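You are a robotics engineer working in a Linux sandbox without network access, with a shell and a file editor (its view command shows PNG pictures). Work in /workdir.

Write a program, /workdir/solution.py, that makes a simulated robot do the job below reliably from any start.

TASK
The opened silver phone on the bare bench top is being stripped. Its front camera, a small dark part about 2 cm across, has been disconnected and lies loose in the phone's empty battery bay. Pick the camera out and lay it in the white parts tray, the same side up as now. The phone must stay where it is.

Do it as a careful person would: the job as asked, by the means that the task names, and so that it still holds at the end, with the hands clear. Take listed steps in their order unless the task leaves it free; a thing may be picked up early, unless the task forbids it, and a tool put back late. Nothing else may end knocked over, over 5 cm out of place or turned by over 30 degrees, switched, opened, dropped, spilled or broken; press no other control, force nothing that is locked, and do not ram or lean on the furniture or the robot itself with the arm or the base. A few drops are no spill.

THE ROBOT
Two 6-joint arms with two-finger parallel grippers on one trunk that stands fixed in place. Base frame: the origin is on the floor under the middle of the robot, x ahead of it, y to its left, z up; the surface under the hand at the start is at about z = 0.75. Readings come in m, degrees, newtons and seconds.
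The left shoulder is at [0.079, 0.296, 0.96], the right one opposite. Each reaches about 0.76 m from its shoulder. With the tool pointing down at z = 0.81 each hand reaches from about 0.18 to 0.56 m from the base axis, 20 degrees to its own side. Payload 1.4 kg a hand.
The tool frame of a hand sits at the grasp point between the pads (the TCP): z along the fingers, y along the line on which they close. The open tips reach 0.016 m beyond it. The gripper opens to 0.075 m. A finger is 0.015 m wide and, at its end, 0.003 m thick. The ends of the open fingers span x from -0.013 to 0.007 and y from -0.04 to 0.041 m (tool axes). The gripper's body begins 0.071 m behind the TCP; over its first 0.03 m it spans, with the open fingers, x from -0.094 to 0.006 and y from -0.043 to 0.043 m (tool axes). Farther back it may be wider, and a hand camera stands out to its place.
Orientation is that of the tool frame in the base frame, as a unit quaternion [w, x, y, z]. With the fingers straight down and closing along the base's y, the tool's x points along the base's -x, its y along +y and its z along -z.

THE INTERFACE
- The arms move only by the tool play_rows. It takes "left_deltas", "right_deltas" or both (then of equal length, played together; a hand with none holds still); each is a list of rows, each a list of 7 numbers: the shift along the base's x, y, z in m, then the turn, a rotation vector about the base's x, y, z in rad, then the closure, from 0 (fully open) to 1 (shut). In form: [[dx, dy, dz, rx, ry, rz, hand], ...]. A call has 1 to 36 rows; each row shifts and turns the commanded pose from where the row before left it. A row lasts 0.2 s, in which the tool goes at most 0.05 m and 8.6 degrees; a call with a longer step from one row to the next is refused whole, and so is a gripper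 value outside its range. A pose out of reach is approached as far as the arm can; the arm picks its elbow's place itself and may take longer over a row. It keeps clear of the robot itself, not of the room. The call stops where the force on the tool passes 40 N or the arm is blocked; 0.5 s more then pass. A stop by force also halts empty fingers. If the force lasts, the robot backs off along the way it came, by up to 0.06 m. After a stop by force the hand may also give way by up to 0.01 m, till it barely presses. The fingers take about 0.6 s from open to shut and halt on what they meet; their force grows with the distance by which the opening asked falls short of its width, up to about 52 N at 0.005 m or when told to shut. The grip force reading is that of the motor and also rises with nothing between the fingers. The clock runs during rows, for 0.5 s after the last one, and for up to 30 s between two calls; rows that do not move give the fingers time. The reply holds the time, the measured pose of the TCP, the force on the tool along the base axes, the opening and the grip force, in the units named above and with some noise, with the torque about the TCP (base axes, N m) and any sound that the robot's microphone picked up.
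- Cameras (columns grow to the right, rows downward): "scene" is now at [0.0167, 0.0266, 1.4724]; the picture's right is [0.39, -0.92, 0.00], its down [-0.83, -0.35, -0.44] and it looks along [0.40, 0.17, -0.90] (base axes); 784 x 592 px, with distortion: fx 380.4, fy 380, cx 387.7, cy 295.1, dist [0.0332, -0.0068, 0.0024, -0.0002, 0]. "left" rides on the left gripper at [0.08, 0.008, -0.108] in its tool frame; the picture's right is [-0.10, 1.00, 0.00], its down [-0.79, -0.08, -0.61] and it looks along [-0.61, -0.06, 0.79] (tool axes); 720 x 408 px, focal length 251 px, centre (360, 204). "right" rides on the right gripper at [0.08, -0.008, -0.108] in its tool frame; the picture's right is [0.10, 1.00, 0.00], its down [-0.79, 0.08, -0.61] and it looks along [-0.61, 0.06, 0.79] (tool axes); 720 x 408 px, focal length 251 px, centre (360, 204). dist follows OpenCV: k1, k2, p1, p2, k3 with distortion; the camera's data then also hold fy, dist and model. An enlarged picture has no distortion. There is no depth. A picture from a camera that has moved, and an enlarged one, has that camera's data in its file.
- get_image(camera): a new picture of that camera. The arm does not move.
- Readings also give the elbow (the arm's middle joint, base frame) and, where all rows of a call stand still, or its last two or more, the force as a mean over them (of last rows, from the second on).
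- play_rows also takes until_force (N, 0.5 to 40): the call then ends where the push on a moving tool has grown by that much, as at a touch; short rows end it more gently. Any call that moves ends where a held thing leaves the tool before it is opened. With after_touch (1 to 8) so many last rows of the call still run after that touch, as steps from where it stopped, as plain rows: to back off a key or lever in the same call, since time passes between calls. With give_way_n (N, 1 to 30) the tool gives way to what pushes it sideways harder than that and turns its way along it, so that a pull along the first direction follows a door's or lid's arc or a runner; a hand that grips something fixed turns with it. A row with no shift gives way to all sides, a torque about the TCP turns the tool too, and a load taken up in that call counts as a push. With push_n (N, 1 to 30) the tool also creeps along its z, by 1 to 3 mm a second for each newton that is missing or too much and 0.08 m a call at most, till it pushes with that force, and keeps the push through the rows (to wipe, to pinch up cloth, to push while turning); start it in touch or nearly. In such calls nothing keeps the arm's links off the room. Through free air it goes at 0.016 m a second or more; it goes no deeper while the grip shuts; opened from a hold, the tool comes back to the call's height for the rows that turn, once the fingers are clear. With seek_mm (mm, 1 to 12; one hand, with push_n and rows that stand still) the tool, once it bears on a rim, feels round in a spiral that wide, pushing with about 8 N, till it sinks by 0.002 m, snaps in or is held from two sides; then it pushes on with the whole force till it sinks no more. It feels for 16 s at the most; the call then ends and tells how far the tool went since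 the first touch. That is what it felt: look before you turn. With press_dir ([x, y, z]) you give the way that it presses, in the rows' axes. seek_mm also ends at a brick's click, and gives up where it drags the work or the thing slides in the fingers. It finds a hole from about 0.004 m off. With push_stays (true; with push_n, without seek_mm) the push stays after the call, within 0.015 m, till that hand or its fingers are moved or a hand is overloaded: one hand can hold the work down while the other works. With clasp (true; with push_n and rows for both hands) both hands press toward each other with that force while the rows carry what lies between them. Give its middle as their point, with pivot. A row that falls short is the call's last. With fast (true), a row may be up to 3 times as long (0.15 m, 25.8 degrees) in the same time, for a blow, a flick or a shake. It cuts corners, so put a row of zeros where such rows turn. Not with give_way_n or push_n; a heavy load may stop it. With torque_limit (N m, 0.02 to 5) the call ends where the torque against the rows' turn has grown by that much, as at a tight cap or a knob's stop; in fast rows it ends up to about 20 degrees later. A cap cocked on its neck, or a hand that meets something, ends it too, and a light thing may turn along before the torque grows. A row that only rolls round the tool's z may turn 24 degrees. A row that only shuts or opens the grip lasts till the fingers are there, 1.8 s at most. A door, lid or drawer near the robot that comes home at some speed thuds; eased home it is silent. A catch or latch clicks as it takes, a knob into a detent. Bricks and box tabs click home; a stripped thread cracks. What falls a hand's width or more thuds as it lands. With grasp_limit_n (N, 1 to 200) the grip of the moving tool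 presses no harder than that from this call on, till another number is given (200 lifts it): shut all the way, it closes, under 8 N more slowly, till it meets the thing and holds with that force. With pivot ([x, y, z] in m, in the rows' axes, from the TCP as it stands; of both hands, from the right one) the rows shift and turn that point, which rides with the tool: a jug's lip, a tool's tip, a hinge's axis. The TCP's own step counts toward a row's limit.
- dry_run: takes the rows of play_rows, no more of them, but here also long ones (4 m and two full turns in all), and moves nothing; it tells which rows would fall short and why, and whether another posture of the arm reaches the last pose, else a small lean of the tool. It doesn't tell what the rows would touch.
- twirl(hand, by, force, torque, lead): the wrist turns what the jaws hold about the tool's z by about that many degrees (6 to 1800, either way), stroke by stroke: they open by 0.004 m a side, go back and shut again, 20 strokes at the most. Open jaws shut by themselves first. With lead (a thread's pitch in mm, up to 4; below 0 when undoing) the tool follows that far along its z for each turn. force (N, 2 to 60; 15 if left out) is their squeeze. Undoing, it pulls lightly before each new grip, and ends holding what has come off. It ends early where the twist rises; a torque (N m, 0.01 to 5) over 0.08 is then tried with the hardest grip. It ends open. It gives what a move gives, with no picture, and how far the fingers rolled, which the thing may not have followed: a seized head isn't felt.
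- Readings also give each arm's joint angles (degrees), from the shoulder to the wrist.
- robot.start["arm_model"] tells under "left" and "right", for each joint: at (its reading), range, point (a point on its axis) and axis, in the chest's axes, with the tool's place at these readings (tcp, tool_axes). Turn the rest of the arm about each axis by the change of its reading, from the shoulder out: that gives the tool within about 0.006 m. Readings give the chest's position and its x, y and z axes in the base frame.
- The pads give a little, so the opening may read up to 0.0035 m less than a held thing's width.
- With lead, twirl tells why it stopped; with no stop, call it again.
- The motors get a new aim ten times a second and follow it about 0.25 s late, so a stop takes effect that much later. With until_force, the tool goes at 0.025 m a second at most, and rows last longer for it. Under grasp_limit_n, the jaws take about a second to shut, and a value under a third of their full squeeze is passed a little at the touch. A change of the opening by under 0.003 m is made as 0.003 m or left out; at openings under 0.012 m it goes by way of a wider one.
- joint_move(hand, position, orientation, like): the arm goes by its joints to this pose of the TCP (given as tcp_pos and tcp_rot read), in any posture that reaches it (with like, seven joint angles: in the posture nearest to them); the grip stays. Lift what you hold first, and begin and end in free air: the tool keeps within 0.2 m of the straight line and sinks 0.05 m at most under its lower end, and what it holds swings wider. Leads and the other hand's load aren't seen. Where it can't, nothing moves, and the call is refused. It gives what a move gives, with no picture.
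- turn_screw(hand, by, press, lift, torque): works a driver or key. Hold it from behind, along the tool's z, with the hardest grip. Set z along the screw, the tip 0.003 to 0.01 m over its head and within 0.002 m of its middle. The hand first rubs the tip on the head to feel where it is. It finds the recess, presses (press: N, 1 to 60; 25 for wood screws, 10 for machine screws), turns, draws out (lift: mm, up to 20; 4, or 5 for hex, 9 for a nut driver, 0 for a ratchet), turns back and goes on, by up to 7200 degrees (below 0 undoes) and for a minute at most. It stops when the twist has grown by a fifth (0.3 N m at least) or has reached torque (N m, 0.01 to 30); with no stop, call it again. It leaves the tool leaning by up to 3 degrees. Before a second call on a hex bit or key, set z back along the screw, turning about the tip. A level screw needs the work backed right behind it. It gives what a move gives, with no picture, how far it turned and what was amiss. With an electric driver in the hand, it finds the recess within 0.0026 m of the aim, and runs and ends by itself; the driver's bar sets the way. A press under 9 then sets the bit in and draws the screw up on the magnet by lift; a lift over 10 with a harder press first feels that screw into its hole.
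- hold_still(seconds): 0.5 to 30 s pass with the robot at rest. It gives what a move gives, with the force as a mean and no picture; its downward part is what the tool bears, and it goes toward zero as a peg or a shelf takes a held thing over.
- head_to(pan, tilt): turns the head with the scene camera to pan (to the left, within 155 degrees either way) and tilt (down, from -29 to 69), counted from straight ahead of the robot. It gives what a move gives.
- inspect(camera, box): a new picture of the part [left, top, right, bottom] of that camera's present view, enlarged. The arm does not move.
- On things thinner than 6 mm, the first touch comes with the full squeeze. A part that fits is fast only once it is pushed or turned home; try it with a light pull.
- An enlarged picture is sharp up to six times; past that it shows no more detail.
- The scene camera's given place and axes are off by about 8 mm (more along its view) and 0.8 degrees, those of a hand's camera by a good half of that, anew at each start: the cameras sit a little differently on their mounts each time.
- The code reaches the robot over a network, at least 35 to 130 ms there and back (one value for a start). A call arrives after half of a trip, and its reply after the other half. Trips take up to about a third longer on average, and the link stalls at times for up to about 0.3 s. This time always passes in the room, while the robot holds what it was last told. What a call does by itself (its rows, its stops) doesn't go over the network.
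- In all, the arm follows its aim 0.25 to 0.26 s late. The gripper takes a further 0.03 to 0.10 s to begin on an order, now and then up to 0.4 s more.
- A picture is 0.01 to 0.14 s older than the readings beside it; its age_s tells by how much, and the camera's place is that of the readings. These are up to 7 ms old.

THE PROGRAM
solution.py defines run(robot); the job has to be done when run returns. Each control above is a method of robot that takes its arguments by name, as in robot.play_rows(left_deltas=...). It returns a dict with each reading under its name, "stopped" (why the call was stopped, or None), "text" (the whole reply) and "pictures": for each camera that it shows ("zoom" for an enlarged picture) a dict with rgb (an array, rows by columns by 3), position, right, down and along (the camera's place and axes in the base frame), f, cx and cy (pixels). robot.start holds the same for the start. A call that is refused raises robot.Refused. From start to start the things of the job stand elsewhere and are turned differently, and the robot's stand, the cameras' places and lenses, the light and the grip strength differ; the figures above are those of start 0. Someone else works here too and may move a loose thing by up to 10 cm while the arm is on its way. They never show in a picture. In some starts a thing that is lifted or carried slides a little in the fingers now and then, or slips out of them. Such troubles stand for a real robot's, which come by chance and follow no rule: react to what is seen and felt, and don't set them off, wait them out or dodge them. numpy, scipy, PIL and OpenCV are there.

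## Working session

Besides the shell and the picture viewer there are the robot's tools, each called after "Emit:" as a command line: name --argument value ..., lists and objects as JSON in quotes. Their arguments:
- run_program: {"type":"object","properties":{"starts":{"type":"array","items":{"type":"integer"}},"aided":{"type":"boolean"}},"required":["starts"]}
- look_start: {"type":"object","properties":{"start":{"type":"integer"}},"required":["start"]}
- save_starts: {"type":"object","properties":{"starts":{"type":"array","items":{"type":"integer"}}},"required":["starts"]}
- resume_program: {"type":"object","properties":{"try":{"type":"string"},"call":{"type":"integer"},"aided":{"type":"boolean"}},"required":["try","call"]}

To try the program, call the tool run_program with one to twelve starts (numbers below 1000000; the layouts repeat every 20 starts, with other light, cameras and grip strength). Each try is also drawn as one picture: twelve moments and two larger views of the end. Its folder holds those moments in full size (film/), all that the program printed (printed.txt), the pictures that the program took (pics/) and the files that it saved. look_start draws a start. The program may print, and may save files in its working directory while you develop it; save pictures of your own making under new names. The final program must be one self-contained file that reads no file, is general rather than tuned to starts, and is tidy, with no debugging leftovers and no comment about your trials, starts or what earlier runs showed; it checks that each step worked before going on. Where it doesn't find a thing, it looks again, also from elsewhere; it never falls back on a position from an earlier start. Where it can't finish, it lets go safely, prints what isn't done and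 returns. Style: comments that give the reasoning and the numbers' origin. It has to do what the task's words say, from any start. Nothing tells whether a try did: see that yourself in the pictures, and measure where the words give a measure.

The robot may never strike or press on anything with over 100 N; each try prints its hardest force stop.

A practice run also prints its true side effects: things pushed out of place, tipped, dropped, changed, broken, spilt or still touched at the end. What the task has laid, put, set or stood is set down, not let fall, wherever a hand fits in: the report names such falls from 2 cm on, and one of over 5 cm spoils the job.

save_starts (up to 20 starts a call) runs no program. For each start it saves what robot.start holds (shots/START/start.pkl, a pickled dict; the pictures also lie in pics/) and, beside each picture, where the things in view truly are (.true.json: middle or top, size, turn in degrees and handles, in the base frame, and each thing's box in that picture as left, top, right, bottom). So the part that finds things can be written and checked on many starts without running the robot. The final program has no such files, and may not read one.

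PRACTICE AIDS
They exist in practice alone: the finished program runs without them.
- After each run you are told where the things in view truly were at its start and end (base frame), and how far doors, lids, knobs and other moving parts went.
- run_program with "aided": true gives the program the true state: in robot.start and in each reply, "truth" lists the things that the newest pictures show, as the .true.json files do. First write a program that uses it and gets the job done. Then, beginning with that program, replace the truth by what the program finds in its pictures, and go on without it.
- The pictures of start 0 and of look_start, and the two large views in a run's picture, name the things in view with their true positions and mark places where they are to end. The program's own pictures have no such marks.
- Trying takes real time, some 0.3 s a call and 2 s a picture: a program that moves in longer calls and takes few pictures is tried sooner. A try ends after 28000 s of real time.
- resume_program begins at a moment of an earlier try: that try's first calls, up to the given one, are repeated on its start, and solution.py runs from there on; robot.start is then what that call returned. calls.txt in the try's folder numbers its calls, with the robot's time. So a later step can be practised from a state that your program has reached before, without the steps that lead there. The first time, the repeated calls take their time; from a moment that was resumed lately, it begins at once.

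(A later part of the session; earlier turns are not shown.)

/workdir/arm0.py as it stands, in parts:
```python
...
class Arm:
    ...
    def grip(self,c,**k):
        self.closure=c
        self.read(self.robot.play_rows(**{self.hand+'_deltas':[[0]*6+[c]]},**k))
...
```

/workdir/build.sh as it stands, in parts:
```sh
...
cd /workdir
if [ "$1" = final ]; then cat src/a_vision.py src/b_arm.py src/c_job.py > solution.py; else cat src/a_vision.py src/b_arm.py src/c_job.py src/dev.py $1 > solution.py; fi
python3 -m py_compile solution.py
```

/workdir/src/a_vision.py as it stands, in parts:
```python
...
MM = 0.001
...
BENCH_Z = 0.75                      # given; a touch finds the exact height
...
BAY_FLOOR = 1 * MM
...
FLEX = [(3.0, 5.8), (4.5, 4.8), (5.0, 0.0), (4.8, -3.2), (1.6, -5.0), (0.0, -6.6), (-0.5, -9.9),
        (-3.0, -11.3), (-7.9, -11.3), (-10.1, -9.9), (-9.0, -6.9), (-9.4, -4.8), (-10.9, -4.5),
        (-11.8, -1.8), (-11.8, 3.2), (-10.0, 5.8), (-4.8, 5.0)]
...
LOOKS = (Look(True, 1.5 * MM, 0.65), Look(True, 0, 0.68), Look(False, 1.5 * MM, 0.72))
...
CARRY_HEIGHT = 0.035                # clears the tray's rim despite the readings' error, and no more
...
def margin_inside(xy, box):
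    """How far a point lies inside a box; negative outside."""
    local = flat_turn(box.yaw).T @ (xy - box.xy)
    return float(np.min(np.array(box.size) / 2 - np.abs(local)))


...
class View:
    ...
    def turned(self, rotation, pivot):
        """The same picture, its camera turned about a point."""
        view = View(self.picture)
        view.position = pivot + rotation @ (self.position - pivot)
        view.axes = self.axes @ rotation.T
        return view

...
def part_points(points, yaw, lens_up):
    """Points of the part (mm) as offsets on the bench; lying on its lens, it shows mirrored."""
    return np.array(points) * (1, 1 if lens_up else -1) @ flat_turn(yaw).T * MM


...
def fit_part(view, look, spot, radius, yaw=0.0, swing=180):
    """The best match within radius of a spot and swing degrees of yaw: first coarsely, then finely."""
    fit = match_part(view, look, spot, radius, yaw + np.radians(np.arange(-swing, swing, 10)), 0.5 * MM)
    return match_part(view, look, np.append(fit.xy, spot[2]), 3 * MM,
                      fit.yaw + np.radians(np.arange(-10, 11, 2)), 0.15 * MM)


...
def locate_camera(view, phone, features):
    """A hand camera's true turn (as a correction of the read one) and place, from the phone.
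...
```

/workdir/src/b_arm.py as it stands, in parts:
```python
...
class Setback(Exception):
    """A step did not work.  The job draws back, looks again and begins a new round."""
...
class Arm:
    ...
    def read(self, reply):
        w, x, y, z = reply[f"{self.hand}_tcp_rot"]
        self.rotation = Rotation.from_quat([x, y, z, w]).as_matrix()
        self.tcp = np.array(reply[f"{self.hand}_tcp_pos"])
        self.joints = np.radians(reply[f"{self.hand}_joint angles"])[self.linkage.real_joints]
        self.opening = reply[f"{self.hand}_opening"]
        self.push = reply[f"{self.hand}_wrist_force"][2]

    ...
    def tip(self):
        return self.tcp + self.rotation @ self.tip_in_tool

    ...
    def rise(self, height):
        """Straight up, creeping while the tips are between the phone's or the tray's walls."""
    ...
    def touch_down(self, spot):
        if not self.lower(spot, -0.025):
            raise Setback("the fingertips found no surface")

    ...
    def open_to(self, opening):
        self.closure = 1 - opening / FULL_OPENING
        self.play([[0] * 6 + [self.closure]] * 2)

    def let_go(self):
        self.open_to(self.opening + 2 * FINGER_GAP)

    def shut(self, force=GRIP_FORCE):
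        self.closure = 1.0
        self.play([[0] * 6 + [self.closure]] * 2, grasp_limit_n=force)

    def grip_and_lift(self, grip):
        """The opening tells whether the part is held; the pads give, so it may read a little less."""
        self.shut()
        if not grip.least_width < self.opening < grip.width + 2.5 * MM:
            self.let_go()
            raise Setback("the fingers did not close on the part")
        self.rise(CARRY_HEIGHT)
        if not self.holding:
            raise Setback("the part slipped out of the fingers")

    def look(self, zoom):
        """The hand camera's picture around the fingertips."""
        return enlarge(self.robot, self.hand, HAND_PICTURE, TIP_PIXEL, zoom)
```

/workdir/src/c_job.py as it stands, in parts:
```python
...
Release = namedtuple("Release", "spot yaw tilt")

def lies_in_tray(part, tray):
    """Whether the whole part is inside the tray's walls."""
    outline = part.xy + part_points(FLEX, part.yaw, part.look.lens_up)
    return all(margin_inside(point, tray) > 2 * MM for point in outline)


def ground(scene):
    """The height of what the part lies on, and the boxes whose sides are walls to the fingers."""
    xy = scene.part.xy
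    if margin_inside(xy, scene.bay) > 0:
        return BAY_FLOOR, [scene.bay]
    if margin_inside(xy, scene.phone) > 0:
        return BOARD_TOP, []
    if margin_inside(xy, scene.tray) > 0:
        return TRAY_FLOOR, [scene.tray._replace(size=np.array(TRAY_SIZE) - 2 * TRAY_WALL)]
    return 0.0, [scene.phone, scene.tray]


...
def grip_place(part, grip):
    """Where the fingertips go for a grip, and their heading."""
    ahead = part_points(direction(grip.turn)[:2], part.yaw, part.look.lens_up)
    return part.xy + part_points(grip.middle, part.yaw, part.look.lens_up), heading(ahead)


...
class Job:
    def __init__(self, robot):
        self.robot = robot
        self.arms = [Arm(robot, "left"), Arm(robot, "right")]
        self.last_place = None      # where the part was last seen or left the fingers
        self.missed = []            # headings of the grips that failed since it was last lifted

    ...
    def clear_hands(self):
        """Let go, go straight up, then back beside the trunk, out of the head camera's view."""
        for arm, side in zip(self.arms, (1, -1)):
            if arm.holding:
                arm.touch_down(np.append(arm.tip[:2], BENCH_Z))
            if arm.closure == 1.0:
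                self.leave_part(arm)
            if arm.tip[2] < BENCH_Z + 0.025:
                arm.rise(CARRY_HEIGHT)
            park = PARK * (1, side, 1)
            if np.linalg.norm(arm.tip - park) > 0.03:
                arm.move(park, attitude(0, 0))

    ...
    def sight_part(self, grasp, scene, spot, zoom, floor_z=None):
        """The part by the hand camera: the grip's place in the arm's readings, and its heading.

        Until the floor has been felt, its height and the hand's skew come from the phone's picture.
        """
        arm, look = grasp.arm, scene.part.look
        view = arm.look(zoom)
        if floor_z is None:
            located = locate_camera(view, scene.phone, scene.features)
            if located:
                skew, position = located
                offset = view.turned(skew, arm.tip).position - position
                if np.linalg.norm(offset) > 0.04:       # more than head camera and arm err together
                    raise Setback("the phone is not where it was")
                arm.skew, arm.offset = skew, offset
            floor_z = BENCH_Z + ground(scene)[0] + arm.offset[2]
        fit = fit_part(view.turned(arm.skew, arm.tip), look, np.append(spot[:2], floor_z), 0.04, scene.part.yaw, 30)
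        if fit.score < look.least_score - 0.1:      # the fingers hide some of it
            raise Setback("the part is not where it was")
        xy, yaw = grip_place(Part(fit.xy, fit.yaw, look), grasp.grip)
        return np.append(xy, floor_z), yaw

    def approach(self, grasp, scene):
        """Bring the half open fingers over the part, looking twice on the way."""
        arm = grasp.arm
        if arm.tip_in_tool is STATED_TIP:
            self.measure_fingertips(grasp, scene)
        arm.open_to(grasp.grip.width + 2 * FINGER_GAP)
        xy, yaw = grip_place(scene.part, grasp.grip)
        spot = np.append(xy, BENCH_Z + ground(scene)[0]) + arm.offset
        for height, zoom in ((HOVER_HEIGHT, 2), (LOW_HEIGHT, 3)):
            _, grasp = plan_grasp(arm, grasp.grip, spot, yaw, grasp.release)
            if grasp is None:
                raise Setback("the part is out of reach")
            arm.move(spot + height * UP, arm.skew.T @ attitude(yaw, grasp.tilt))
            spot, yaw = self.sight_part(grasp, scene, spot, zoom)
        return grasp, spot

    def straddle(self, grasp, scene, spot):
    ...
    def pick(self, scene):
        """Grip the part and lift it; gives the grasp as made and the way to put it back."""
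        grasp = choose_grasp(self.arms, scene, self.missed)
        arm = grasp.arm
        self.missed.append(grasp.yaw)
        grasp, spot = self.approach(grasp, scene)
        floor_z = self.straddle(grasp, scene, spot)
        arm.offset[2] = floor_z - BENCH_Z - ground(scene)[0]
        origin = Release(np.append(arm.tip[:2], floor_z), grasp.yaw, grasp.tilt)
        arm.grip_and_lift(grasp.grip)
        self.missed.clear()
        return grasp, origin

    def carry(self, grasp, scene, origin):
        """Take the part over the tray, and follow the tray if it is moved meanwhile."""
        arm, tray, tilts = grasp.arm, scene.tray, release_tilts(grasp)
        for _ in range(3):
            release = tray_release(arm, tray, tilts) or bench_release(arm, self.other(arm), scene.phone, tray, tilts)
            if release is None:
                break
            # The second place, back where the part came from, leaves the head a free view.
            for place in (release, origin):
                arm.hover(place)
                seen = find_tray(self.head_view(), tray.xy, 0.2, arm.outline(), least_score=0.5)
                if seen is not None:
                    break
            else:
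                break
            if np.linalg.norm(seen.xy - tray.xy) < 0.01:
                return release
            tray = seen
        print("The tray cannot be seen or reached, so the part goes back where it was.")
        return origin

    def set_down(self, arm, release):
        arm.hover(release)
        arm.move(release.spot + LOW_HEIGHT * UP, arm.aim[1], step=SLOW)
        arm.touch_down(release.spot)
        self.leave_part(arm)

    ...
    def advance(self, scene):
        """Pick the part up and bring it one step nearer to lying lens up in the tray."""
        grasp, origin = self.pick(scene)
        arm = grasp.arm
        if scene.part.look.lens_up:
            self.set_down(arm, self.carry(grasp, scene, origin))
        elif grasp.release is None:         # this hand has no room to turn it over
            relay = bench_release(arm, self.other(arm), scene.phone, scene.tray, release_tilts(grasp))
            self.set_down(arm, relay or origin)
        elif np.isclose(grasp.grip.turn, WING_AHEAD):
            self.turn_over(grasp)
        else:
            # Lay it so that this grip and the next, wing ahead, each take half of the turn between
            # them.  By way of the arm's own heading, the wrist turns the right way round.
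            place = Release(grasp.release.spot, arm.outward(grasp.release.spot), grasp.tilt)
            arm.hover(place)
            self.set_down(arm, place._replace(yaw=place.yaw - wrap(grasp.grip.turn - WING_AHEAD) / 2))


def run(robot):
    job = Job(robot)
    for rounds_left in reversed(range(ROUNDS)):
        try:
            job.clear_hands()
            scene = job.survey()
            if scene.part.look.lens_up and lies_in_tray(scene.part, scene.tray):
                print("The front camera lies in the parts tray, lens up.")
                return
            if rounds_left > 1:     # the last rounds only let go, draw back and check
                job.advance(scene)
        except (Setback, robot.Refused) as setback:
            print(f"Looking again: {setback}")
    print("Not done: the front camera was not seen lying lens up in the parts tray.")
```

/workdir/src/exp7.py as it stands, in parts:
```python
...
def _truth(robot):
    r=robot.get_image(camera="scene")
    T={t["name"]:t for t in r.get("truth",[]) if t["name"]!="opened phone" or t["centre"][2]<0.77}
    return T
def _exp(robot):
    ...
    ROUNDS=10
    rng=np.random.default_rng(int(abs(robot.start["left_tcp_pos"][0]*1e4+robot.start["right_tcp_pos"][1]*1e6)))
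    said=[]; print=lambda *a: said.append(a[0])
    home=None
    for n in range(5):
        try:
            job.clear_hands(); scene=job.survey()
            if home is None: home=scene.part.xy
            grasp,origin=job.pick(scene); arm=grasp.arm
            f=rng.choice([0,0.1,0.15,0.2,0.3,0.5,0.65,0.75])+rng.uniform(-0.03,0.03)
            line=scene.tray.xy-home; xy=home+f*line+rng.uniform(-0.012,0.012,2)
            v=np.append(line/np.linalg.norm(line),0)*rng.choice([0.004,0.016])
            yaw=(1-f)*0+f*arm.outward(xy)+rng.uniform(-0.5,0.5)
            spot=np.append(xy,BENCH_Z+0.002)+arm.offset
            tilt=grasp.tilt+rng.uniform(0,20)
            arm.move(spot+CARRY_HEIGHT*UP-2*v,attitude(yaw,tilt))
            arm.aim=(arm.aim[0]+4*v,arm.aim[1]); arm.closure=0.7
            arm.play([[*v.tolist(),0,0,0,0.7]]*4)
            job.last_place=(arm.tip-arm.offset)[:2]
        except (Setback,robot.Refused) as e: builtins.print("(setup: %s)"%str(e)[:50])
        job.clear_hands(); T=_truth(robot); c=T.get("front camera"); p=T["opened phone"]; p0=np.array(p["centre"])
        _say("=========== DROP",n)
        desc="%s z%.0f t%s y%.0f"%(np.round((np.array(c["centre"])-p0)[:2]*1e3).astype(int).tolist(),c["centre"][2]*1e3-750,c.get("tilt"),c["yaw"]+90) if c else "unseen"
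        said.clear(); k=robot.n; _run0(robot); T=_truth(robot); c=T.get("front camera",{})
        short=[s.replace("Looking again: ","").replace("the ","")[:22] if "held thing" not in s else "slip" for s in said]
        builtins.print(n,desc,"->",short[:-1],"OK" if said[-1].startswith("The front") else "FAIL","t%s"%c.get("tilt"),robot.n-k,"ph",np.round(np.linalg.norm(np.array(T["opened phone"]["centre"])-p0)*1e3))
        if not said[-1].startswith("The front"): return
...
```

View /workdir/pics/m.png

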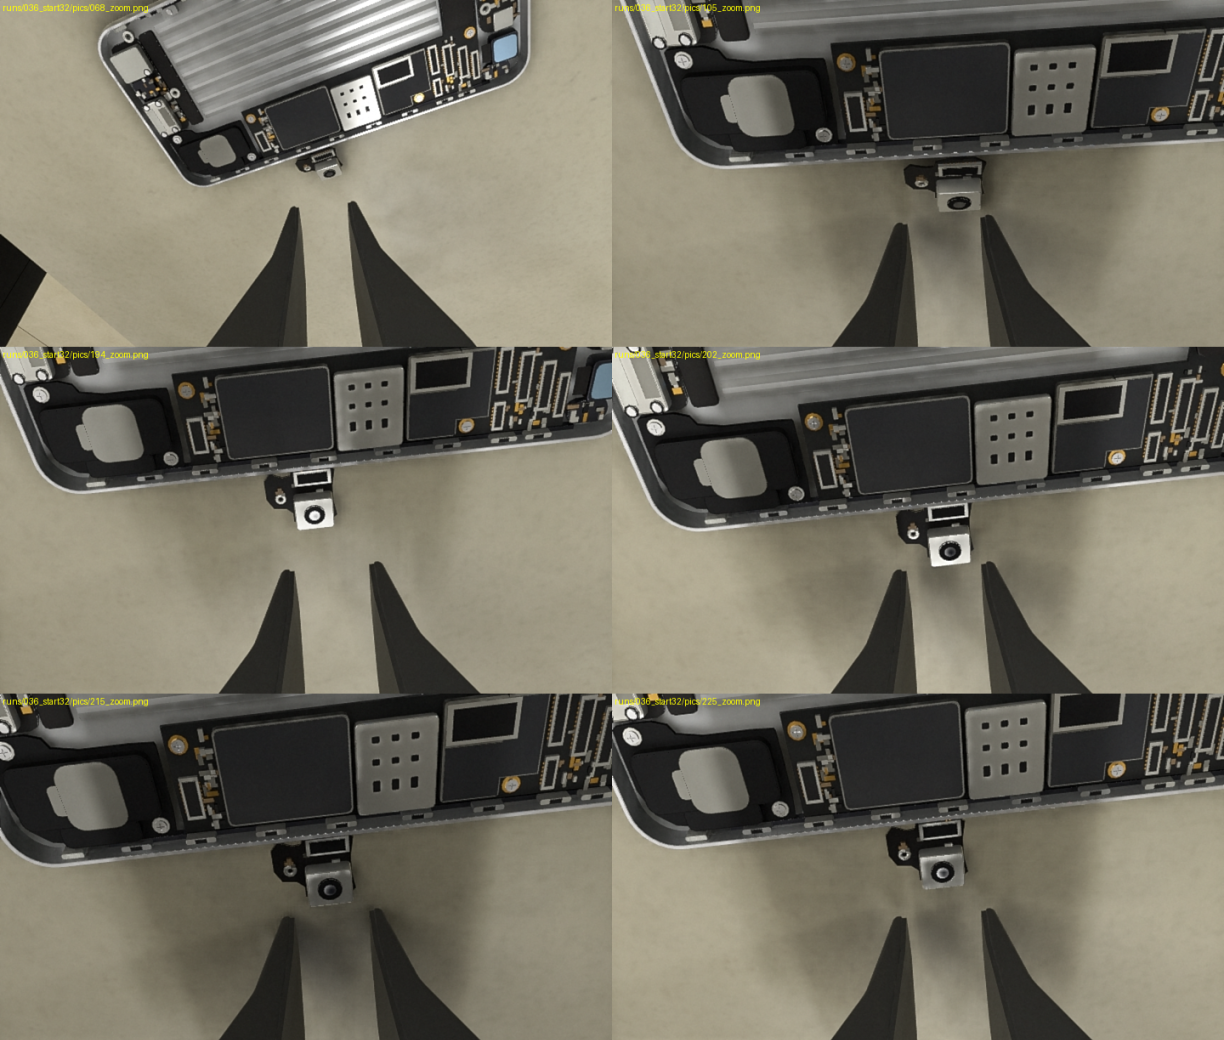

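```bash
cd /workdir && python3 - <<'EOF'
def rep(s,old,new):
    assert s.count(old)==1,(old,s.count(old))
    return s.replace(old,new)
b=open('src/b_arm.py').read()
b=rep(b,'''        self.shut()
        if not grip.least_width < self.opening < grip.width + 2.5 * MM:
            self.let_go()
''','''        before = self.opening
        self.shut()
        if not grip.least_width < self.opening < grip.width + 2.5 * MM:
            self.open_to(before)        # a finger that stood on the phone takes it back as far as it dragged it
''')
open('src/b_arm.py','w').write(b)
c=open('src/c_job.py').read()
c=rep(c,'''def lies_in_tray(part, tray):
    """Whether the whole part is inside the tray's walls."""
    outline = part.xy + part_points(FLEX, part.yaw, part.look.lens_up)
    return all(margin_inside(point, tray) > 2 * MM for point in outline)
''','''def part_margin(part, box):
    """How far the whole part lies inside a box; negative if some of it is outside."""
    return min(margin_inside(part.xy + point, box) for point in part_points(FLEX, part.yaw, part.look.lens_up))
''')
c=rep(c,"lies_in_tray(scene.part, scene.tray)","part_margin(scene.part, scene.tray) > 2 * MM")
c=rep(c,'''    if margin_inside(xy, scene.bay) > 0:
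        return BAY_FLOOR, [scene.bay]
    if margin_inside(xy, scene.phone) > 0:
''','''    if part_margin(scene.part, scene.bay) > -2 * MM:
        return BAY_FLOOR, [scene.bay]
    if margin_inside(xy, scene.phone) > 0:      # on the boards or leaning on them, so it stands out above them
''')
i,j=c.index("        arm, look = grasp.arm, scene.part.look"),c.index("    def approach(")
c=c[:i]+'''        arm, radius = grasp.arm, 0.02       # too near for one of the phone's fittings to be mistaken for it
        view = arm.look(zoom)
        if floor_z is None:
            located = locate_camera(view, scene.phone, scene.features)
            if located:
                skew, position = located
                offset = view.turned(skew, arm.tip).position - position
                if np.linalg.norm(offset) > 0.04:       # more than head camera and arm err together
                    raise Setback("the phone is not where it was")
                arm.skew, arm.offset = skew, offset
                spot = scene.part.xy + offset[:2]
            else:
                radius = 0.04
            floor_z = BENCH_Z + ground(scene)[0] + arm.offset[2]
        view, spot = view.turned(arm.skew, arm.tip), np.append(spot[:2], floor_z)
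        fit = max((fit_part(view, look, spot, radius, scene.part.yaw, 30) for look in LOOKS
                   if look.lens_up == scene.part.look.lens_up), key=lambda found: found.score)
        if fit.score < 0.5:                 # fingers and walls may hide some of it
            raise Setback("the part is not where it was")
        xy, yaw = grip_place(scene.part._replace(xy=fit.xy, yaw=fit.yaw), grasp.grip)
        return np.append(xy, floor_z), yaw

'''+c[j:]
c=rep(c,'''        self.missed = [] ''','''        self.origin = None          # the way to put it back where it was last picked up
        self.missed = [] ''')
c=rep(c,'''            if arm.holding:
                arm.touch_down(np.append(arm.tip[:2], BENCH_Z))
''','''            origin, self.origin = self.origin, None
            if arm.holding and origin:
                self.set_down(arm, origin)
''') if False else c
c=rep(c,'''        """Let go, go straight up, then back beside the trunk, out of the head camera's view."""
        for arm, side in zip(self.arms, (1, -1)):
            if arm.holding:
                arm.touch_down(np.append(arm.tip[:2], BENCH_Z))
''','''        """Put back what is still held, then go straight up and beside the trunk, out of the head's view."""
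        for arm, side in zip(self.arms, (1, -1)):
            if arm.holding and self.origin:
                origin, self.origin = self.origin, None     # if that fails too, the hand just opens
                arm.rise(origin.spot[2] + CARRY_HEIGHT - arm.tip[2])
                self.set_down(arm, origin)
''')
c=rep(c,'''"""Grip the part and lift it; gives the grasp as made and the way to put it back."""''','''"""Grip the part and lift it; gives the grasp as made."""''')
c=rep(c,"        origin = Release(np.append(arm.tip[:2], floor_z)","        self.origin = Release(np.append(arm.tip[:2], floor_z)")
c=rep(c,"        return grasp, origin\n","        return grasp\n")
c=rep(c,"def carry(self, grasp, scene, origin):","def carry(self, grasp, scene):")
c=rep(c,"for place in (release, origin):","for place in (release, self.origin):")
c=rep(c,'''        print("The tray cannot be seen or reached, so the part goes back where it was.")
        return origin
''','''        raise Setback("the tray cannot be seen or reached")
''')
c=rep(c,"grasp, origin = self.pick(scene)","grasp = self.pick(scene)")
c=rep(c,"self.carry(grasp, scene, origin)","self.carry(grasp, scene)")
c=rep(c,"relay or origin","relay or self.origin")
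open('src/c_job.py','w').write(c)
e=open('src/exp7.py').read()
e=rep(e,"grasp,origin=job.pick(scene)","grasp=job.pick(scene)")
e=rep(e,"            grasp=job.pick(scene); arm=grasp.arm\n","            arms=job.arms; job.arms=arms[:1]\n            try: grasp=job.pick(scene); arm=grasp.arm\n            finally: job.arms=arms\n")
e=rep(e,"f=rng.choice([0,0.1,0.15,0.2,0.3,0.5,0.65,0.75])","f=rng.choice([0,0.05,0.1,0.15,0.2,0.25,0.65,0.7,0.75])")
e=rep(e,"        job.clear_hands(); T=_truth(robot)","        job.clear_hands(); T=_truth(robot)")
open('src/exp7.py','w').write(e)
EOF
./build.sh src/exp7.py; grep -n -B7 -m1 "!! measure_fingertips" runs/036_start30/dev.txt | cut -c1-120; grep -n "find_fingertips" runs/036_start3*/dev.txt | cut -d: -f1,3; grep -n "DROP 1" runs/036_start30/dev.txt; awk '/DROP 1/{f=1} f&&/choose_grasp|find_part P/{print; n++} n>5{exit}' runs/036_start30/dev.txt
```

```text
387-   find_fingertips None
388-   move l tip [314.3, -17.5, 867.3] lead [-2.7, -1.5, -2.7] open 74.9 Fz -0.1 t 252.4
389-  #247 inspect left camera [411.0, -31.0, 752.0] 42 t180  phone [427.0, 39.0, 753.0] -88 t0 s tray [356.0, -98.0, 75
390-   find_fingertips None
391-   move l tip [271.8, -84.5, 933.7] lead [-0.8, 1.6, 3.7] open 74.9 Fz -4.1 t 254.3
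392-  #249 inspect left camera [411.0, -31.0, 752.0] 42 t180  phone [427.0, 39.0, 753.0] -88 t0 s tray [356.0, -98.0, 75
393-   find_fingertips None
394:!! measure_fingertips Setback('the fingertips do not show clearly')
runs/036_start30/dev.txt:   find_fingertips [-0.4, -0.9, 16.5]
runs/036_start30/dev.txt:   find_fingertips None
runs/036_start30/dev.txt:   find_fingertips None
runs/036_start30/dev.txt:   find_fingertips None
runs/036_start30/dev.txt:   find_fingertips None
runs/036_start30/dev.txt:   find_fingertips None
runs/036_start30/dev.txt:   find_fingertips [12.7, -3.3, 8.5]
runs/036_start31/dev.txt:   find_fingertips None
runs/036_start31/dev.txt:   find_fingertips None
runs/036_start31/dev.txt:   find_fingertips [9.1, -5.3, 17.8]
runs/036_start31/dev.txt:   find_fingertips [10.7, 2.0, 17.0]
runs/036_start32/dev.txt:   find_fingertips [6.0, 6.4, 16.3]
runs/036_start32/dev.txt:   find_fingertips [6.4, 7.2, 6.3]
runs/036_start33/dev.txt:   find_fingertips [10.9, 3.5, 10.9]
runs/036_start33/dev.txt:   find_fingertips [12.3, 1.9, 13.0]
367:=========== DROP 1
   find_part Part([405.7, -46.1] -46 2)
   choose_grasp Grasp(left 44 6 g-90)
   choose_grasp room 17.9 floor 0 edge
   find_part Part([405.8, -46.1] -46 2)
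   choose_grasp Grasp(left 44 6 g-90)
   choose_grasp room 17.9 floor 0 edge
```

```bash
cd /workdir; ls; wc -l src/*.py; cat build.sh; cat src/a_vision.py
```

```text
__pycache__
arm0.py
brief.sh
build.sh
felt.py
kin.py
leads.py
lib.py
mont.py
phonemoves.py
pics
reg.py
runs
scale.py
shots
show.py
show.sh
solution.py
src
src_013
src_020
src_030
start0
summ.py
t1.py
t10.py
t11.py
t12.py
t13.py
t2.py
t3.py
t4.py
t5.py
t6.py
t7.py
t8.py
t9.py
touchstat.py
tv.py
  441 src/a_vision.py
  206 src/b_arm.py
  369 src/c_job.py
   65 src/dev.py
   37 src/exp1.py
   23 src/exp2.py
   26 src/exp3.py
   16 src/exp4.py
   29 src/exp5.py
   38 src/exp6.py
   40 src/exp7.py
 1290 total
#!/bin/bash
cd /workdir
if [ "$1" = final ]; then cat src/a_vision.py src/b_arm.py src/c_job.py > solution.py; else cat src/a_vision.py src/b_arm.py src/c_job.py src/dev.py $1 > solution.py; fi
python3 -m py_compile solution.py
"""Lift the loose front camera out of the opened phone and lay it in the white parts tray.

The head camera finds phone, tray and part to about 2 cm.  The arm's readings are off by up to
1 cm and 6 degrees, and the part's cube is only 9 mm wide, so the last approach is steered by
the hand camera, which shows the part and the fingertips together; the height comes from a light
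touch.  The job is a loop of look, pick, carry and set down.  It ends when a look with both hands
drawn back shows the part lens up in the tray, so a lost part or a moved tray is one more round.
A part that has fallen on its lens is first turned over on the bare bench.

Lengths are in m, forces in N and angles in rad; tilts, and what a comment marks so, are in degrees.
"""
from collections import namedtuple
from itertools import product

import cv2
import numpy as np
from scipy.spatial import KDTree
from scipy.spatial.transform import Rotation

MM = 0.001
UP = np.array([0.0, 0.0, 1.0])

# The things, measured in enlarged pictures.  Heights count from the bench top.
BENCH_Z = 0.75                      # given; a touch finds the exact height
PHONE_SIZE = (0.138, 0.067)
BAY_SIZE = (0.087, 0.039)
BAY_AT = (-4.5 * MM, 9.5 * MM)      # from the phone's middle, toward its top and its left
BAY_FLOOR = 1 * MM
BOARD_TOP = 5 * MM                  # the boards and modules around the bay
PHONE_DETAIL = 2.8 * MM             # mean height of the chips and screws that pictures are matched by
TRAY_SIZE = (0.140, 0.110)
TRAY_FLOOR = 3 * MM
TRAY_RIM = 14 * MM
TRAY_WALL = 3 * MM                  # its thickness

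# The part in mm, lens up: a cube with the lens, on a black flex that bears the connector and has
# a wing with a boss.  The origin is under the lens, x points away from the connector, y to the left.
FLEX = [(3.0, 5.8), (4.5, 4.8), (5.0, 0.0), (4.8, -3.2), (1.6, -5.0), (0.0, -6.6), (-0.5, -9.9),
        (-3.0, -11.3), (-7.9, -11.3), (-10.1, -9.9), (-9.0, -6.9), (-9.4, -4.8), (-10.9, -4.5),
        (-11.8, -1.8), (-11.8, 3.2), (-10.0, 5.8), (-4.8, 5.0)]
CUBE_SIZE = (8.4, 9.4)
CUBE_HEIGHT = 4.0
LENS_RADIUS = 2.6
CONNECTOR_AT = (-8.3, 0.4)
CONNECTOR_SIZE = (4.0, 8.6)
BOSS_AT = (-3.0, -7.9)

# How the part can look: which side is up, and how much light ground around it is matched too (none
# for a part on the dark logic board).  The least score lies between what the part itself scores
# (from 0.75, 0.73 and 0.88 on) and what the phone's own fittings do (up to 0.62, 0.63 and 0.66).
Look = namedtuple("Look", "lens_up rim least_score")
LOOKS = (Look(True, 1.5 * MM, 0.65), Look(True, 0, 0.68), Look(False, 1.5 * MM, 0.72))

# The hand, from the robot's description.
FULL_OPENING = 0.075
FINGER_WIDTH = 15 * MM
TIP_THICKNESS = 3 * MM
STATED_TIP = np.array([7, 0, 16]) * MM      # tool frame: the fingers' corner that the hand camera faces
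TIP_SIGHT = np.array([-0.073, 0.0, 0.124])  # from the hand camera to that corner
TIP_PIXEL = (360, 155)                      # where it shows
HAND_PICTURE = (720, 408)
ARM_RADIUS = 0.04                           # half a link's width

# A grip: the fingers' heading and the tips' place (mm) on the part, the least and the most that the
# pads then stand apart, and a handicap.  The fingers reach ahead of their tips, so the cube's two
# free sides can be taken in one heading only.  A cube that sits askew reads up to 2.5 mm wider.
Grip = namedtuple("Grip", "turn middle least_width width handicap")
CUBE_GRIP = Grip(0.0, (0, 0), 7 * MM, 9.4 * MM, 0)
EDGE_WIDTH = 14.5 * MM              # the least for a grip on the flex's edges; the cube's diagonal is less
WING_AHEAD = -np.pi / 2
GRIP_FORCE = 12                     # a quarter of the full squeeze; the part weighs about a gram
FINGER_GAP = 4 * MM                 # beside the part, on the way down and on letting go
GRIP_PLAY = 2.8 * MM                # most sideways error; leaves over 1 mm of that gap
GRIP_RANGE = (-1 * MM, 4.8 * MM)    # along the heading: short of it lies the wing, past it the cube ends
GRIP_AIM = 0.5 * MM                 # near the short end, since tips that push slide ahead

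# Tilts of the fingers.  From 6 degrees on, the same corner is lowest whatever the readings' error.
# More tilt gives more reach; at about 50 degrees the hand camera would meet the bench.
GRIP_TILTS = range(6, 31, 3)
RELEASE_TILTS = range(6, 40, 3)
TIPPING = 27                        # most that a held part is tipped up; its end then hangs 5 mm low

# Moving.
CARRY_HEIGHT = 0.035                # clears the tray's rim despite the readings' error, and no more
HOVER_HEIGHT = 0.04                 # clears the phone while only the head camera has placed it
LOW_HEIGHT = 0.022                  # from here on down, the tips creep
TRAY_MARGIN = 0.035                 # from the walls: the part reaches 14 mm, and places err by 2 cm
TRAIL = 7 * MM                      # how far the soft joints stay behind their aim
SLOW = 8 * MM                       # a row's length near things; in free air it is 20 mm
CREEP = 2 * MM                      # one step near a surface; against it, that adds under 1 N
FIRM_PUSH = 8                       # surely a touch: over twice what the joints' friction reads as
PARK = np.array([0.26, 0.31, 0.93])     # the left hand's rest, short of the bench and out of the view

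# Turning the part over; see Job.turn_over.
STEEP_TILT = 42
BACK_TILT = -28                     # at -40 degrees the gripper's body would meet the bench
LOOSE_GRIP = 2
PIVOT_PUSH = 10                     # a loosely held part swings round at 5 to 7 N
RUN_UP = 0.05                       # the slanting way down to the turning place
# Circles (how far ahead, radius) that must be bare bench: for the fingers, then for the gripper's
# body, which hangs low 0.13 m ahead of the tips when they lean back.
TURNING_ROOM = np.array([(-0.03, 0.03), (0, 0.04), (0.05, 0.045), (0.11, 0.055), (0.16, 0.055)])

# Looking.
WORK_AREA = np.array([0.45, 0.0]), np.array([0.25, 0.42])   # middle and half size of the hands' reach
HEAD_ANGLES = ((0, 58), (-20, 62), (20, 66))                # degrees; each shows that area
ROUNDS = 16                         # one does the job, one checks it; each fall can cost four more

Found = namedtuple("Found", "xy yaw score")
Box = namedtuple("Box", "xy yaw size")
Part = namedtuple("Part", "xy yaw look")


# ---------------------------------------------------------------- geometry

def turn(vector):
    return Rotation.from_rotvec(vector).as_matrix()


def turn_between(start, end):
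    return Rotation.from_matrix(end @ start.T).as_rotvec()


def flat_turn(yaw):
    return turn(yaw * UP)[:2, :2]


def rectangle(size, middle=(0.0, 0.0)):
    return np.array([(1, 1), (1, -1), (-1, -1), (-1, 1)]) * np.array(size) / 2 + middle


def circle(radius, middle=(0.0, 0.0)):
    angles = np.linspace(0, 2 * np.pi, 24, endpoint=False)
    return radius * np.column_stack([np.cos(angles), np.sin(angles)]) + middle


def margin_inside(xy, box):
    """How far a point lies inside a box; negative outside."""
    local = flat_turn(box.yaw).T @ (xy - box.xy)
    return float(np.min(np.array(box.size) / 2 - np.abs(local)))


# ---------------------------------------------------------------- pictures

class View:
    """A picture with its camera."""

    def __init__(self, picture):
        self.picture = picture
        self.rgb = np.ascontiguousarray(picture["rgb"])
        self.size = np.array(self.rgb.shape[1::-1])
        self.position = np.array(picture["position"], float)
        self.axes = np.array([picture[name] for name in ("right", "down", "along")], float)
        self.focal = np.array([picture["f"], picture.get("fy") or picture["f"]])
        self.middle = np.array([picture["cx"], picture["cy"]])
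        self.dist = picture.get("dist")

    def turned(self, rotation, pivot):
        """The same picture, its camera turned about a point."""
        view = View(self.picture)
        view.position = pivot + rotation @ (self.position - pivot)
        view.axes = self.axes @ rotation.T
        return view

    def project(self, points):
        local = (points - self.position) @ self.axes.T
        depth = np.maximum(local[..., 2], 1e-3)
        x, y = local[..., 0] / depth, local[..., 1] / depth
        if self.dist is not None:
            k1, k2, p1, p2, k3 = self.dist
            r2 = np.minimum(x * x + y * y, 3.0)     # the polynomial only holds within the picture
            gain = 1 + r2 * (k1 + r2 * (k2 + r2 * k3))
            x, y = (x * gain + 2 * p1 * x * y + p2 * (r2 + 2 * x * x),
                    y * gain + p1 * (r2 + 2 * y * y) + 2 * p2 * x * y)
        return np.stack([x, y], -1) * self.focal + self.middle

    def rays(self, pixels):
        """Lines of sight; for pictures without distortion."""
        return self.axes[2] + (pixels - self.middle) / self.focal @ self.axes[:2]

    def slope(self, xy, z):
        """Parallax in a plan of height z: how far a point at xy seems shifted per unit it is higher."""
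        return (xy - self.position[:2]) / (self.position[2] - z)


def enlarge(robot, camera, size, pixel, zoom):
    """A new picture of the part around a pixel, kept inside the camera's view of this size."""
    half = np.array(size) / (2 * zoom)
    middle = np.clip(pixel, half, size - half)
    box = np.round(np.append(middle - half, middle + half)).astype(int).tolist()
    return View(robot.inspect(camera=camera, box=box)["pictures"]["zoom"])


class Plan:
    """A view redrawn as a map of a level plane: columns follow x, rows follow y."""

    def __init__(self, view, xy, z, half, step):
        counts = np.ceil(np.broadcast_to(half, 2) / step).astype(int)
        self.corner, self.step = xy - counts * step, step
        grid = np.stack(np.meshgrid(*(np.arange(2 * n + 1) for n in counts)), -1)
        places = self.place(grid)
        pixels = view.project(np.dstack([places, np.full(places.shape[:2], z)])) - 0.5
        self.seen = np.all((pixels >= 0) & (pixels <= view.size - 1), -1)
        # Where the picture is finer than the map, blur it first, so that it does not alias.
        scale = view.focal[0] * step / np.linalg.norm(np.append(xy, z) - view.position)
        source = cv2.GaussianBlur(view.rgb, (0, 0), max(0.35 * scale, 0.3))
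        self.rgb = cv2.remap(source, pixels.astype(np.float32), None, cv2.INTER_LINEAR,
                             borderMode=cv2.BORDER_REPLICATE)

    def place(self, pixels):
        return self.corner + np.asarray(pixels) * self.step


def paint(canvas, outline, step, value):
    """Fill an outline that is given about the canvas's middle."""
    pixels = outline / step + canvas.shape[0] // 2
    cv2.fillPoly(canvas, [np.round(pixels * 16).astype(np.int32)], value, cv2.LINE_AA, 4)


def best_fit(plan, scores_at, yaws):
    """The place and turn with the highest score; scores_at(yaw) gives a map of the plan's size."""
    best = Found(None, 0.0, -np.inf)
    for yaw in yaws:
        _, score, _, pixel = cv2.minMaxLoc(scores_at(yaw))
        if score > best.score:
            best = Found(plan.place(pixel), yaw, score)
    return best


def against_bench(plan):
    """Masks of what is less yellow than the beige bench, and of what is much darker.

    Both are ratios to the plan's median, which is bench, so exposure and colour cast drop out.
    The log of blue over red is higher by 0.12 on the tray and by 0.2 on the phone.
    """
    logs = np.log(cv2.GaussianBlur(plan.rgb.astype(np.float32), (0, 0), 1.0) + 5)
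    blueness, brightness = logs[..., 2] - logs[..., 0], logs.mean(-1)
    dark = brightness < np.percentile(brightness[plan.seen], 70) - 0.65
    bench_blueness = np.percentile(blueness[plan.seen & ~dark], 30)
    return blueness > bench_blueness + 0.065, dark


def find_box(plan, evidence, size, least_score):
    """The box with most evidence (-1 to 1) inside it and least in a 15 mm band around it, or None.

    A thing in full view scores about 0.85, and half of that with half of it hidden.
    """
    evidence = np.where(plan.seen, evidence, 0).astype(np.float32)
    outer_size = np.array(size) + 0.03
    width = int(np.hypot(*outer_size) / plan.step) | 1

    def scores_at(yaw):
        inner, outer = np.zeros((2, width, width), np.uint8)
        paint(inner, rectangle(size) @ flat_turn(yaw).T, plan.step, 255)
        paint(outer, rectangle(outer_size) @ flat_turn(yaw).T, plan.step, 255)
        band = cv2.subtract(outer, inner)
        kernel = (inner / inner.sum() - band / band.sum()) / 2
        return cv2.filter2D(evidence, -1, kernel.astype(np.float32), borderType=cv2.BORDER_CONSTANT)

    fit = best_fit(plan, scores_at, np.radians(np.arange(-90, 90, 3)))
    return Box(fit.xy, fit.yaw, size) if fit.score > least_score else None


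def find_phone(view, xy, half):
    """The phone: a grey rectangle on bare bench, part dark boards and part bright metal."""
    plan = Plan(view, xy, BENCH_Z + PHONE_DETAIL, half, 2 * MM)
    grey, dark = against_bench(plan)
    dark_share = cv2.blur(dark.astype(np.float32), (25, 25))
    mixed = (dark_share > 0.03) & (dark_share < 0.8)
    return find_box(plan, np.where(grey, mixed * 1.0, -1.0), PHONE_SIZE, 0.6)


def find_bay(view, phone):
    """The battery bay: of its two possible places in the phone, the brighter one."""
    bays = [Box(phone.xy + flat_turn(yaw) @ BAY_AT, yaw, BAY_SIZE) for yaw in (phone.yaw, phone.yaw + np.pi)]
    plan = Plan(view, phone.xy, BENCH_Z + BAY_FLOOR, PHONE_SIZE[0] / 2, 1 * MM)

    def brightness(bay):
        mask = np.zeros(plan.seen.shape, np.uint8)
        paint(mask, bay.xy - phone.xy + rectangle(BAY_SIZE) @ flat_turn(bay.yaw).T, plan.step, 255)
        return plan.rgb[mask > 0].mean()

    return max(bays, key=brightness)


def find_tray(view, xy, half, arm_points=(), least_score=0.6):
    """The tray: a white rectangle on bare bench.  Dark things and the white arm do not count."""
    z = BENCH_Z + TRAY_RIM / 2
    plan = Plan(view, xy, z, half, 2 * MM)
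    places = plan.place(np.stack(np.indices(plan.seen.shape)[::-1], -1))
    for point in arm_points:
        scale = (view.position[2] - z) / (view.position[2] - point[2])
        shadow = view.position + scale * (point - view.position)
        plan.seen &= np.linalg.norm(places - shadow[:2], axis=-1) > scale * ARM_RADIUS
    grey, dark = against_bench(plan)
    return find_box(plan, np.where(grey, 1.0, -1.0) * ~dark, TRAY_SIZE, least_score)


def find_clutter(view):
    """Points of all that is not bare bench and is bigger than the part."""
    plan = Plan(view, WORK_AREA[0], BENCH_Z, WORK_AREA[1] + 0.05, 4 * MM)
    grey, dark = against_bench(plan)
    clutter = cv2.morphologyEx((grey | dark | ~plan.seen).astype(np.uint8), cv2.MORPH_OPEN, np.ones((7, 7)))
    return KDTree(plan.place(np.argwhere(clutter)[:, ::-1]))


def part_points(points, yaw, lens_up):
    """Points of the part (mm) as offsets on the bench; lying on its lens, it shows mirrored."""
    return np.array(points) * (1, 1 if lens_up else -1) @ flat_turn(yaw).T * MM


def draw_part(look, yaw, slope, step):
    """How the part shows in a plan of the floor it lies on: its shades, and the mask that counts."""
    shades = np.full((int(0.036 / step) | 1,) * 2, 200, np.uint8)
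    mask = np.zeros_like(shades)
    layers = [(FLEX, 0.3, 0),       # outline, height, shade
              (rectangle(CONNECTOR_SIZE, CONNECTOR_AT), 1.3, 180),
              (rectangle(np.array(CONNECTOR_SIZE) - 1.5, CONNECTOR_AT), 1.3, 0),
              (circle(1.1, BOSS_AT), 0.8, 160),
              *((rectangle(CUBE_SIZE), height, 130) for height in np.linspace(0.4, CUBE_HEIGHT, 6)),
              (rectangle(CUBE_SIZE), CUBE_HEIGHT, 210),
              (circle(LENS_RADIUS), CUBE_HEIGHT + 0.2, 0)]
    if not look.lens_up:
        layers = [(outline, CUBE_HEIGHT + 0.3 - height, shade) for outline, height, shade in layers[::-1]]
    for outline, height, shade in layers:
        outline = part_points(outline, yaw, look.lens_up) + height * MM * slope
        paint(shades, outline, step, shade)
        paint(mask, outline, step, 255)
    rim = cv2.getStructuringElement(cv2.MORPH_ELLIPSE, (int(2 * look.rim / step) | 1,) * 2)
    return shades.astype(np.float32), (cv2.dilate(mask, rim) > 127).astype(np.float32)


def match_part(view, look, spot, radius, yaws, step):
    """Best normalised correlation with the drawn part.  Logs of the shades tame metal's glints."""
    border = int(0.036 / step) // 2
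    plan = Plan(view, spot[:2], spot[2], radius + border * step, step)
    shades = np.log(plan.rgb.mean(-1, dtype=np.float32) + 15)
    shades -= shades.mean()
    slope = view.slope(spot[:2], spot[2])

    def scores_at(yaw):
        drawn, mask = draw_part(look, yaw, slope, step)
        drawn = mask * (drawn - np.average(drawn, weights=mask))
        mask /= mask.sum()
        spread = cv2.filter2D(shades ** 2, -1, mask) - cv2.filter2D(shades, -1, mask) ** 2
        # The floor under the spread keeps faint stains on a blank surface from scoring.
        scores = cv2.filter2D(shades, -1, drawn) / np.sqrt(
            np.maximum(spread, 0.05) * np.count_nonzero(mask) * np.sum(drawn ** 2))
        return np.pad((scores * plan.seen)[border:-border, border:-border], border)

    return best_fit(plan, scores_at, yaws)


def fit_part(view, look, spot, radius, yaw=0.0, swing=180):
    """The best match within radius of a spot and swing degrees of yaw: first coarsely, then finely."""
    fit = match_part(view, look, spot, radius, yaw + np.radians(np.arange(-swing, swing, 10)), 0.5 * MM)
    return match_part(view, look, np.append(fit.xy, spot[2]), 3 * MM,
                      fit.yaw + np.radians(np.arange(-10, 11, 2)), 0.15 * MM)


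def find_part(view, xy, radius):
    """The part in a head picture, in whichever of its looks passes its mark by most."""
    fits = [(fit_part(view, look, np.append(xy, BENCH_Z + BAY_FLOOR), radius), look) for look in LOOKS]
    fit, look = max(fits, key=lambda pair: pair[0].score - pair[1].least_score)
    return Part(fit.xy, fit.yaw, look) if fit.score > look.least_score else None


def find_fingertips(view, tcp, rotation, opening):
    """The point midway between the fingertips in the tool frame, as the hand camera sees it.

    The camera sits some mm off its stated place; measuring tips and part from the same wrong
    place cancels that.  The fingers must stand before a light ground.  Their tips give the
    direction, and the known opening gives the distance.
    """
    grey = cv2.GaussianBlur(cv2.cvtColor(view.rgb, cv2.COLOR_RGB2GRAY), (0, 0), 1.0)
    level = 0.6 * np.percentile(grey, 5) + 0.4 * np.percentile(grey, 60)
    patches = cv2.connectedComponents((grey < level).astype(np.uint8))[1]
    rows, columns = np.nonzero(patches)
    patch = patches[rows, columns]
    rays = view.rays(np.column_stack([columns, rows]) + 0.5) @ rotation
    # Angle in the tool's xz plane (it grows toward the tips), and sideways offset per distance.
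    angle = np.arctan2(rays[:, 0], rays[:, 2])
    offset = rays[:, 1] / np.hypot(rays[:, 0], rays[:, 2])
    eye = (view.position - tcp) @ rotation
    stated = STATED_TIP - eye
    distance, stated_angle = np.hypot(stated[0], stated[2]), np.arctan2(stated[0], stated[2])
    tips = []
    for side in (-1, 1):
        near = ((np.abs(offset * distance - stated[1] - side * opening / 2) < 0.018)
                & (np.abs(angle - stated_angle) * distance < 0.018))
        if near.sum() < 100:
            return None
        near &= patch == np.bincount(patch[near]).argmax()      # the finger, not a shadow beside it
        end = np.sort(angle[near])[-3]
        last = near & (angle > end - 1 * MM / distance)
        if np.ptp(offset[last]) * distance > 2 * TIP_THICKNESS:
            return None
        tips.append((end, offset[last].mean()))
    (end_a, offset_a), (end_b, offset_b) = tips
    measured = (opening + TIP_THICKNESS) / (offset_b - offset_a)
    if abs(end_a - end_b) * distance > 2 * MM or abs(measured - distance) > 0.015:
        return None
    end = (end_a + end_b) / 2
    return eye + measured * np.array([np.sin(end), (offset_a + offset_b) / 2, np.cos(end)])


def phone_features(view, xy, half):
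    """SIFT features in a plan of the phone: their places and their descriptors."""
    plan = Plan(view, xy, BENCH_Z + PHONE_DETAIL, half, 0.3 * MM)
    points, descriptors = cv2.SIFT_create(contrastThreshold=0.03).detectAndCompute(
        cv2.cvtColor(plan.rgb, cv2.COLOR_RGB2GRAY), plan.seen.astype(np.uint8))
    return plan.place(np.reshape([point.pt for point in points], (-1, 2))), descriptors


def locate_camera(view, phone, features):
    """A hand camera's true turn (as a correction of the read one) and place, from the phone.

    features are the phone's as the head camera saw them; the result is in that camera's frame.
    """
    known, known_descriptors = features
    places, descriptors = phone_features(view, phone.xy, 0.11)
    if min(len(places), len(known)) < 20:
        return None
    pairs = np.array([(best.queryIdx, best.trainIdx) for best, second
                      in cv2.BFMatcher().knnMatch(known_descriptors, descriptors, k=2)
                      if best.distance < 0.8 * second.distance])
    if len(pairs) < 20:
        return None
    known, places = known[pairs[:, 0]], places[pairs[:, 1]]
    _, agree = cv2.findHomography(known, places, cv2.RANSAC, 1.2 * MM)
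    if agree is None or agree.sum() < 20:
        return None
    known, places = (np.insert(points[agree.ravel() > 0], 2, BENCH_Z + PHONE_DETAIL, axis=1)
                     for points in (known, places))
    _, vector, shift = cv2.solvePnP(
        known, (view.project(places) - view.middle) / view.focal, np.eye(3), None,
        cv2.Rodrigues(view.axes)[0], -view.axes @ view.position[:, None], True)
    axes = turn(vector.ravel())
    if np.linalg.norm(turn_between(view.axes, axes)) > np.radians(12):      # twice the stated error
        return None
    return axes.T @ view.axes, -axes.T @ shift.ravel()
```

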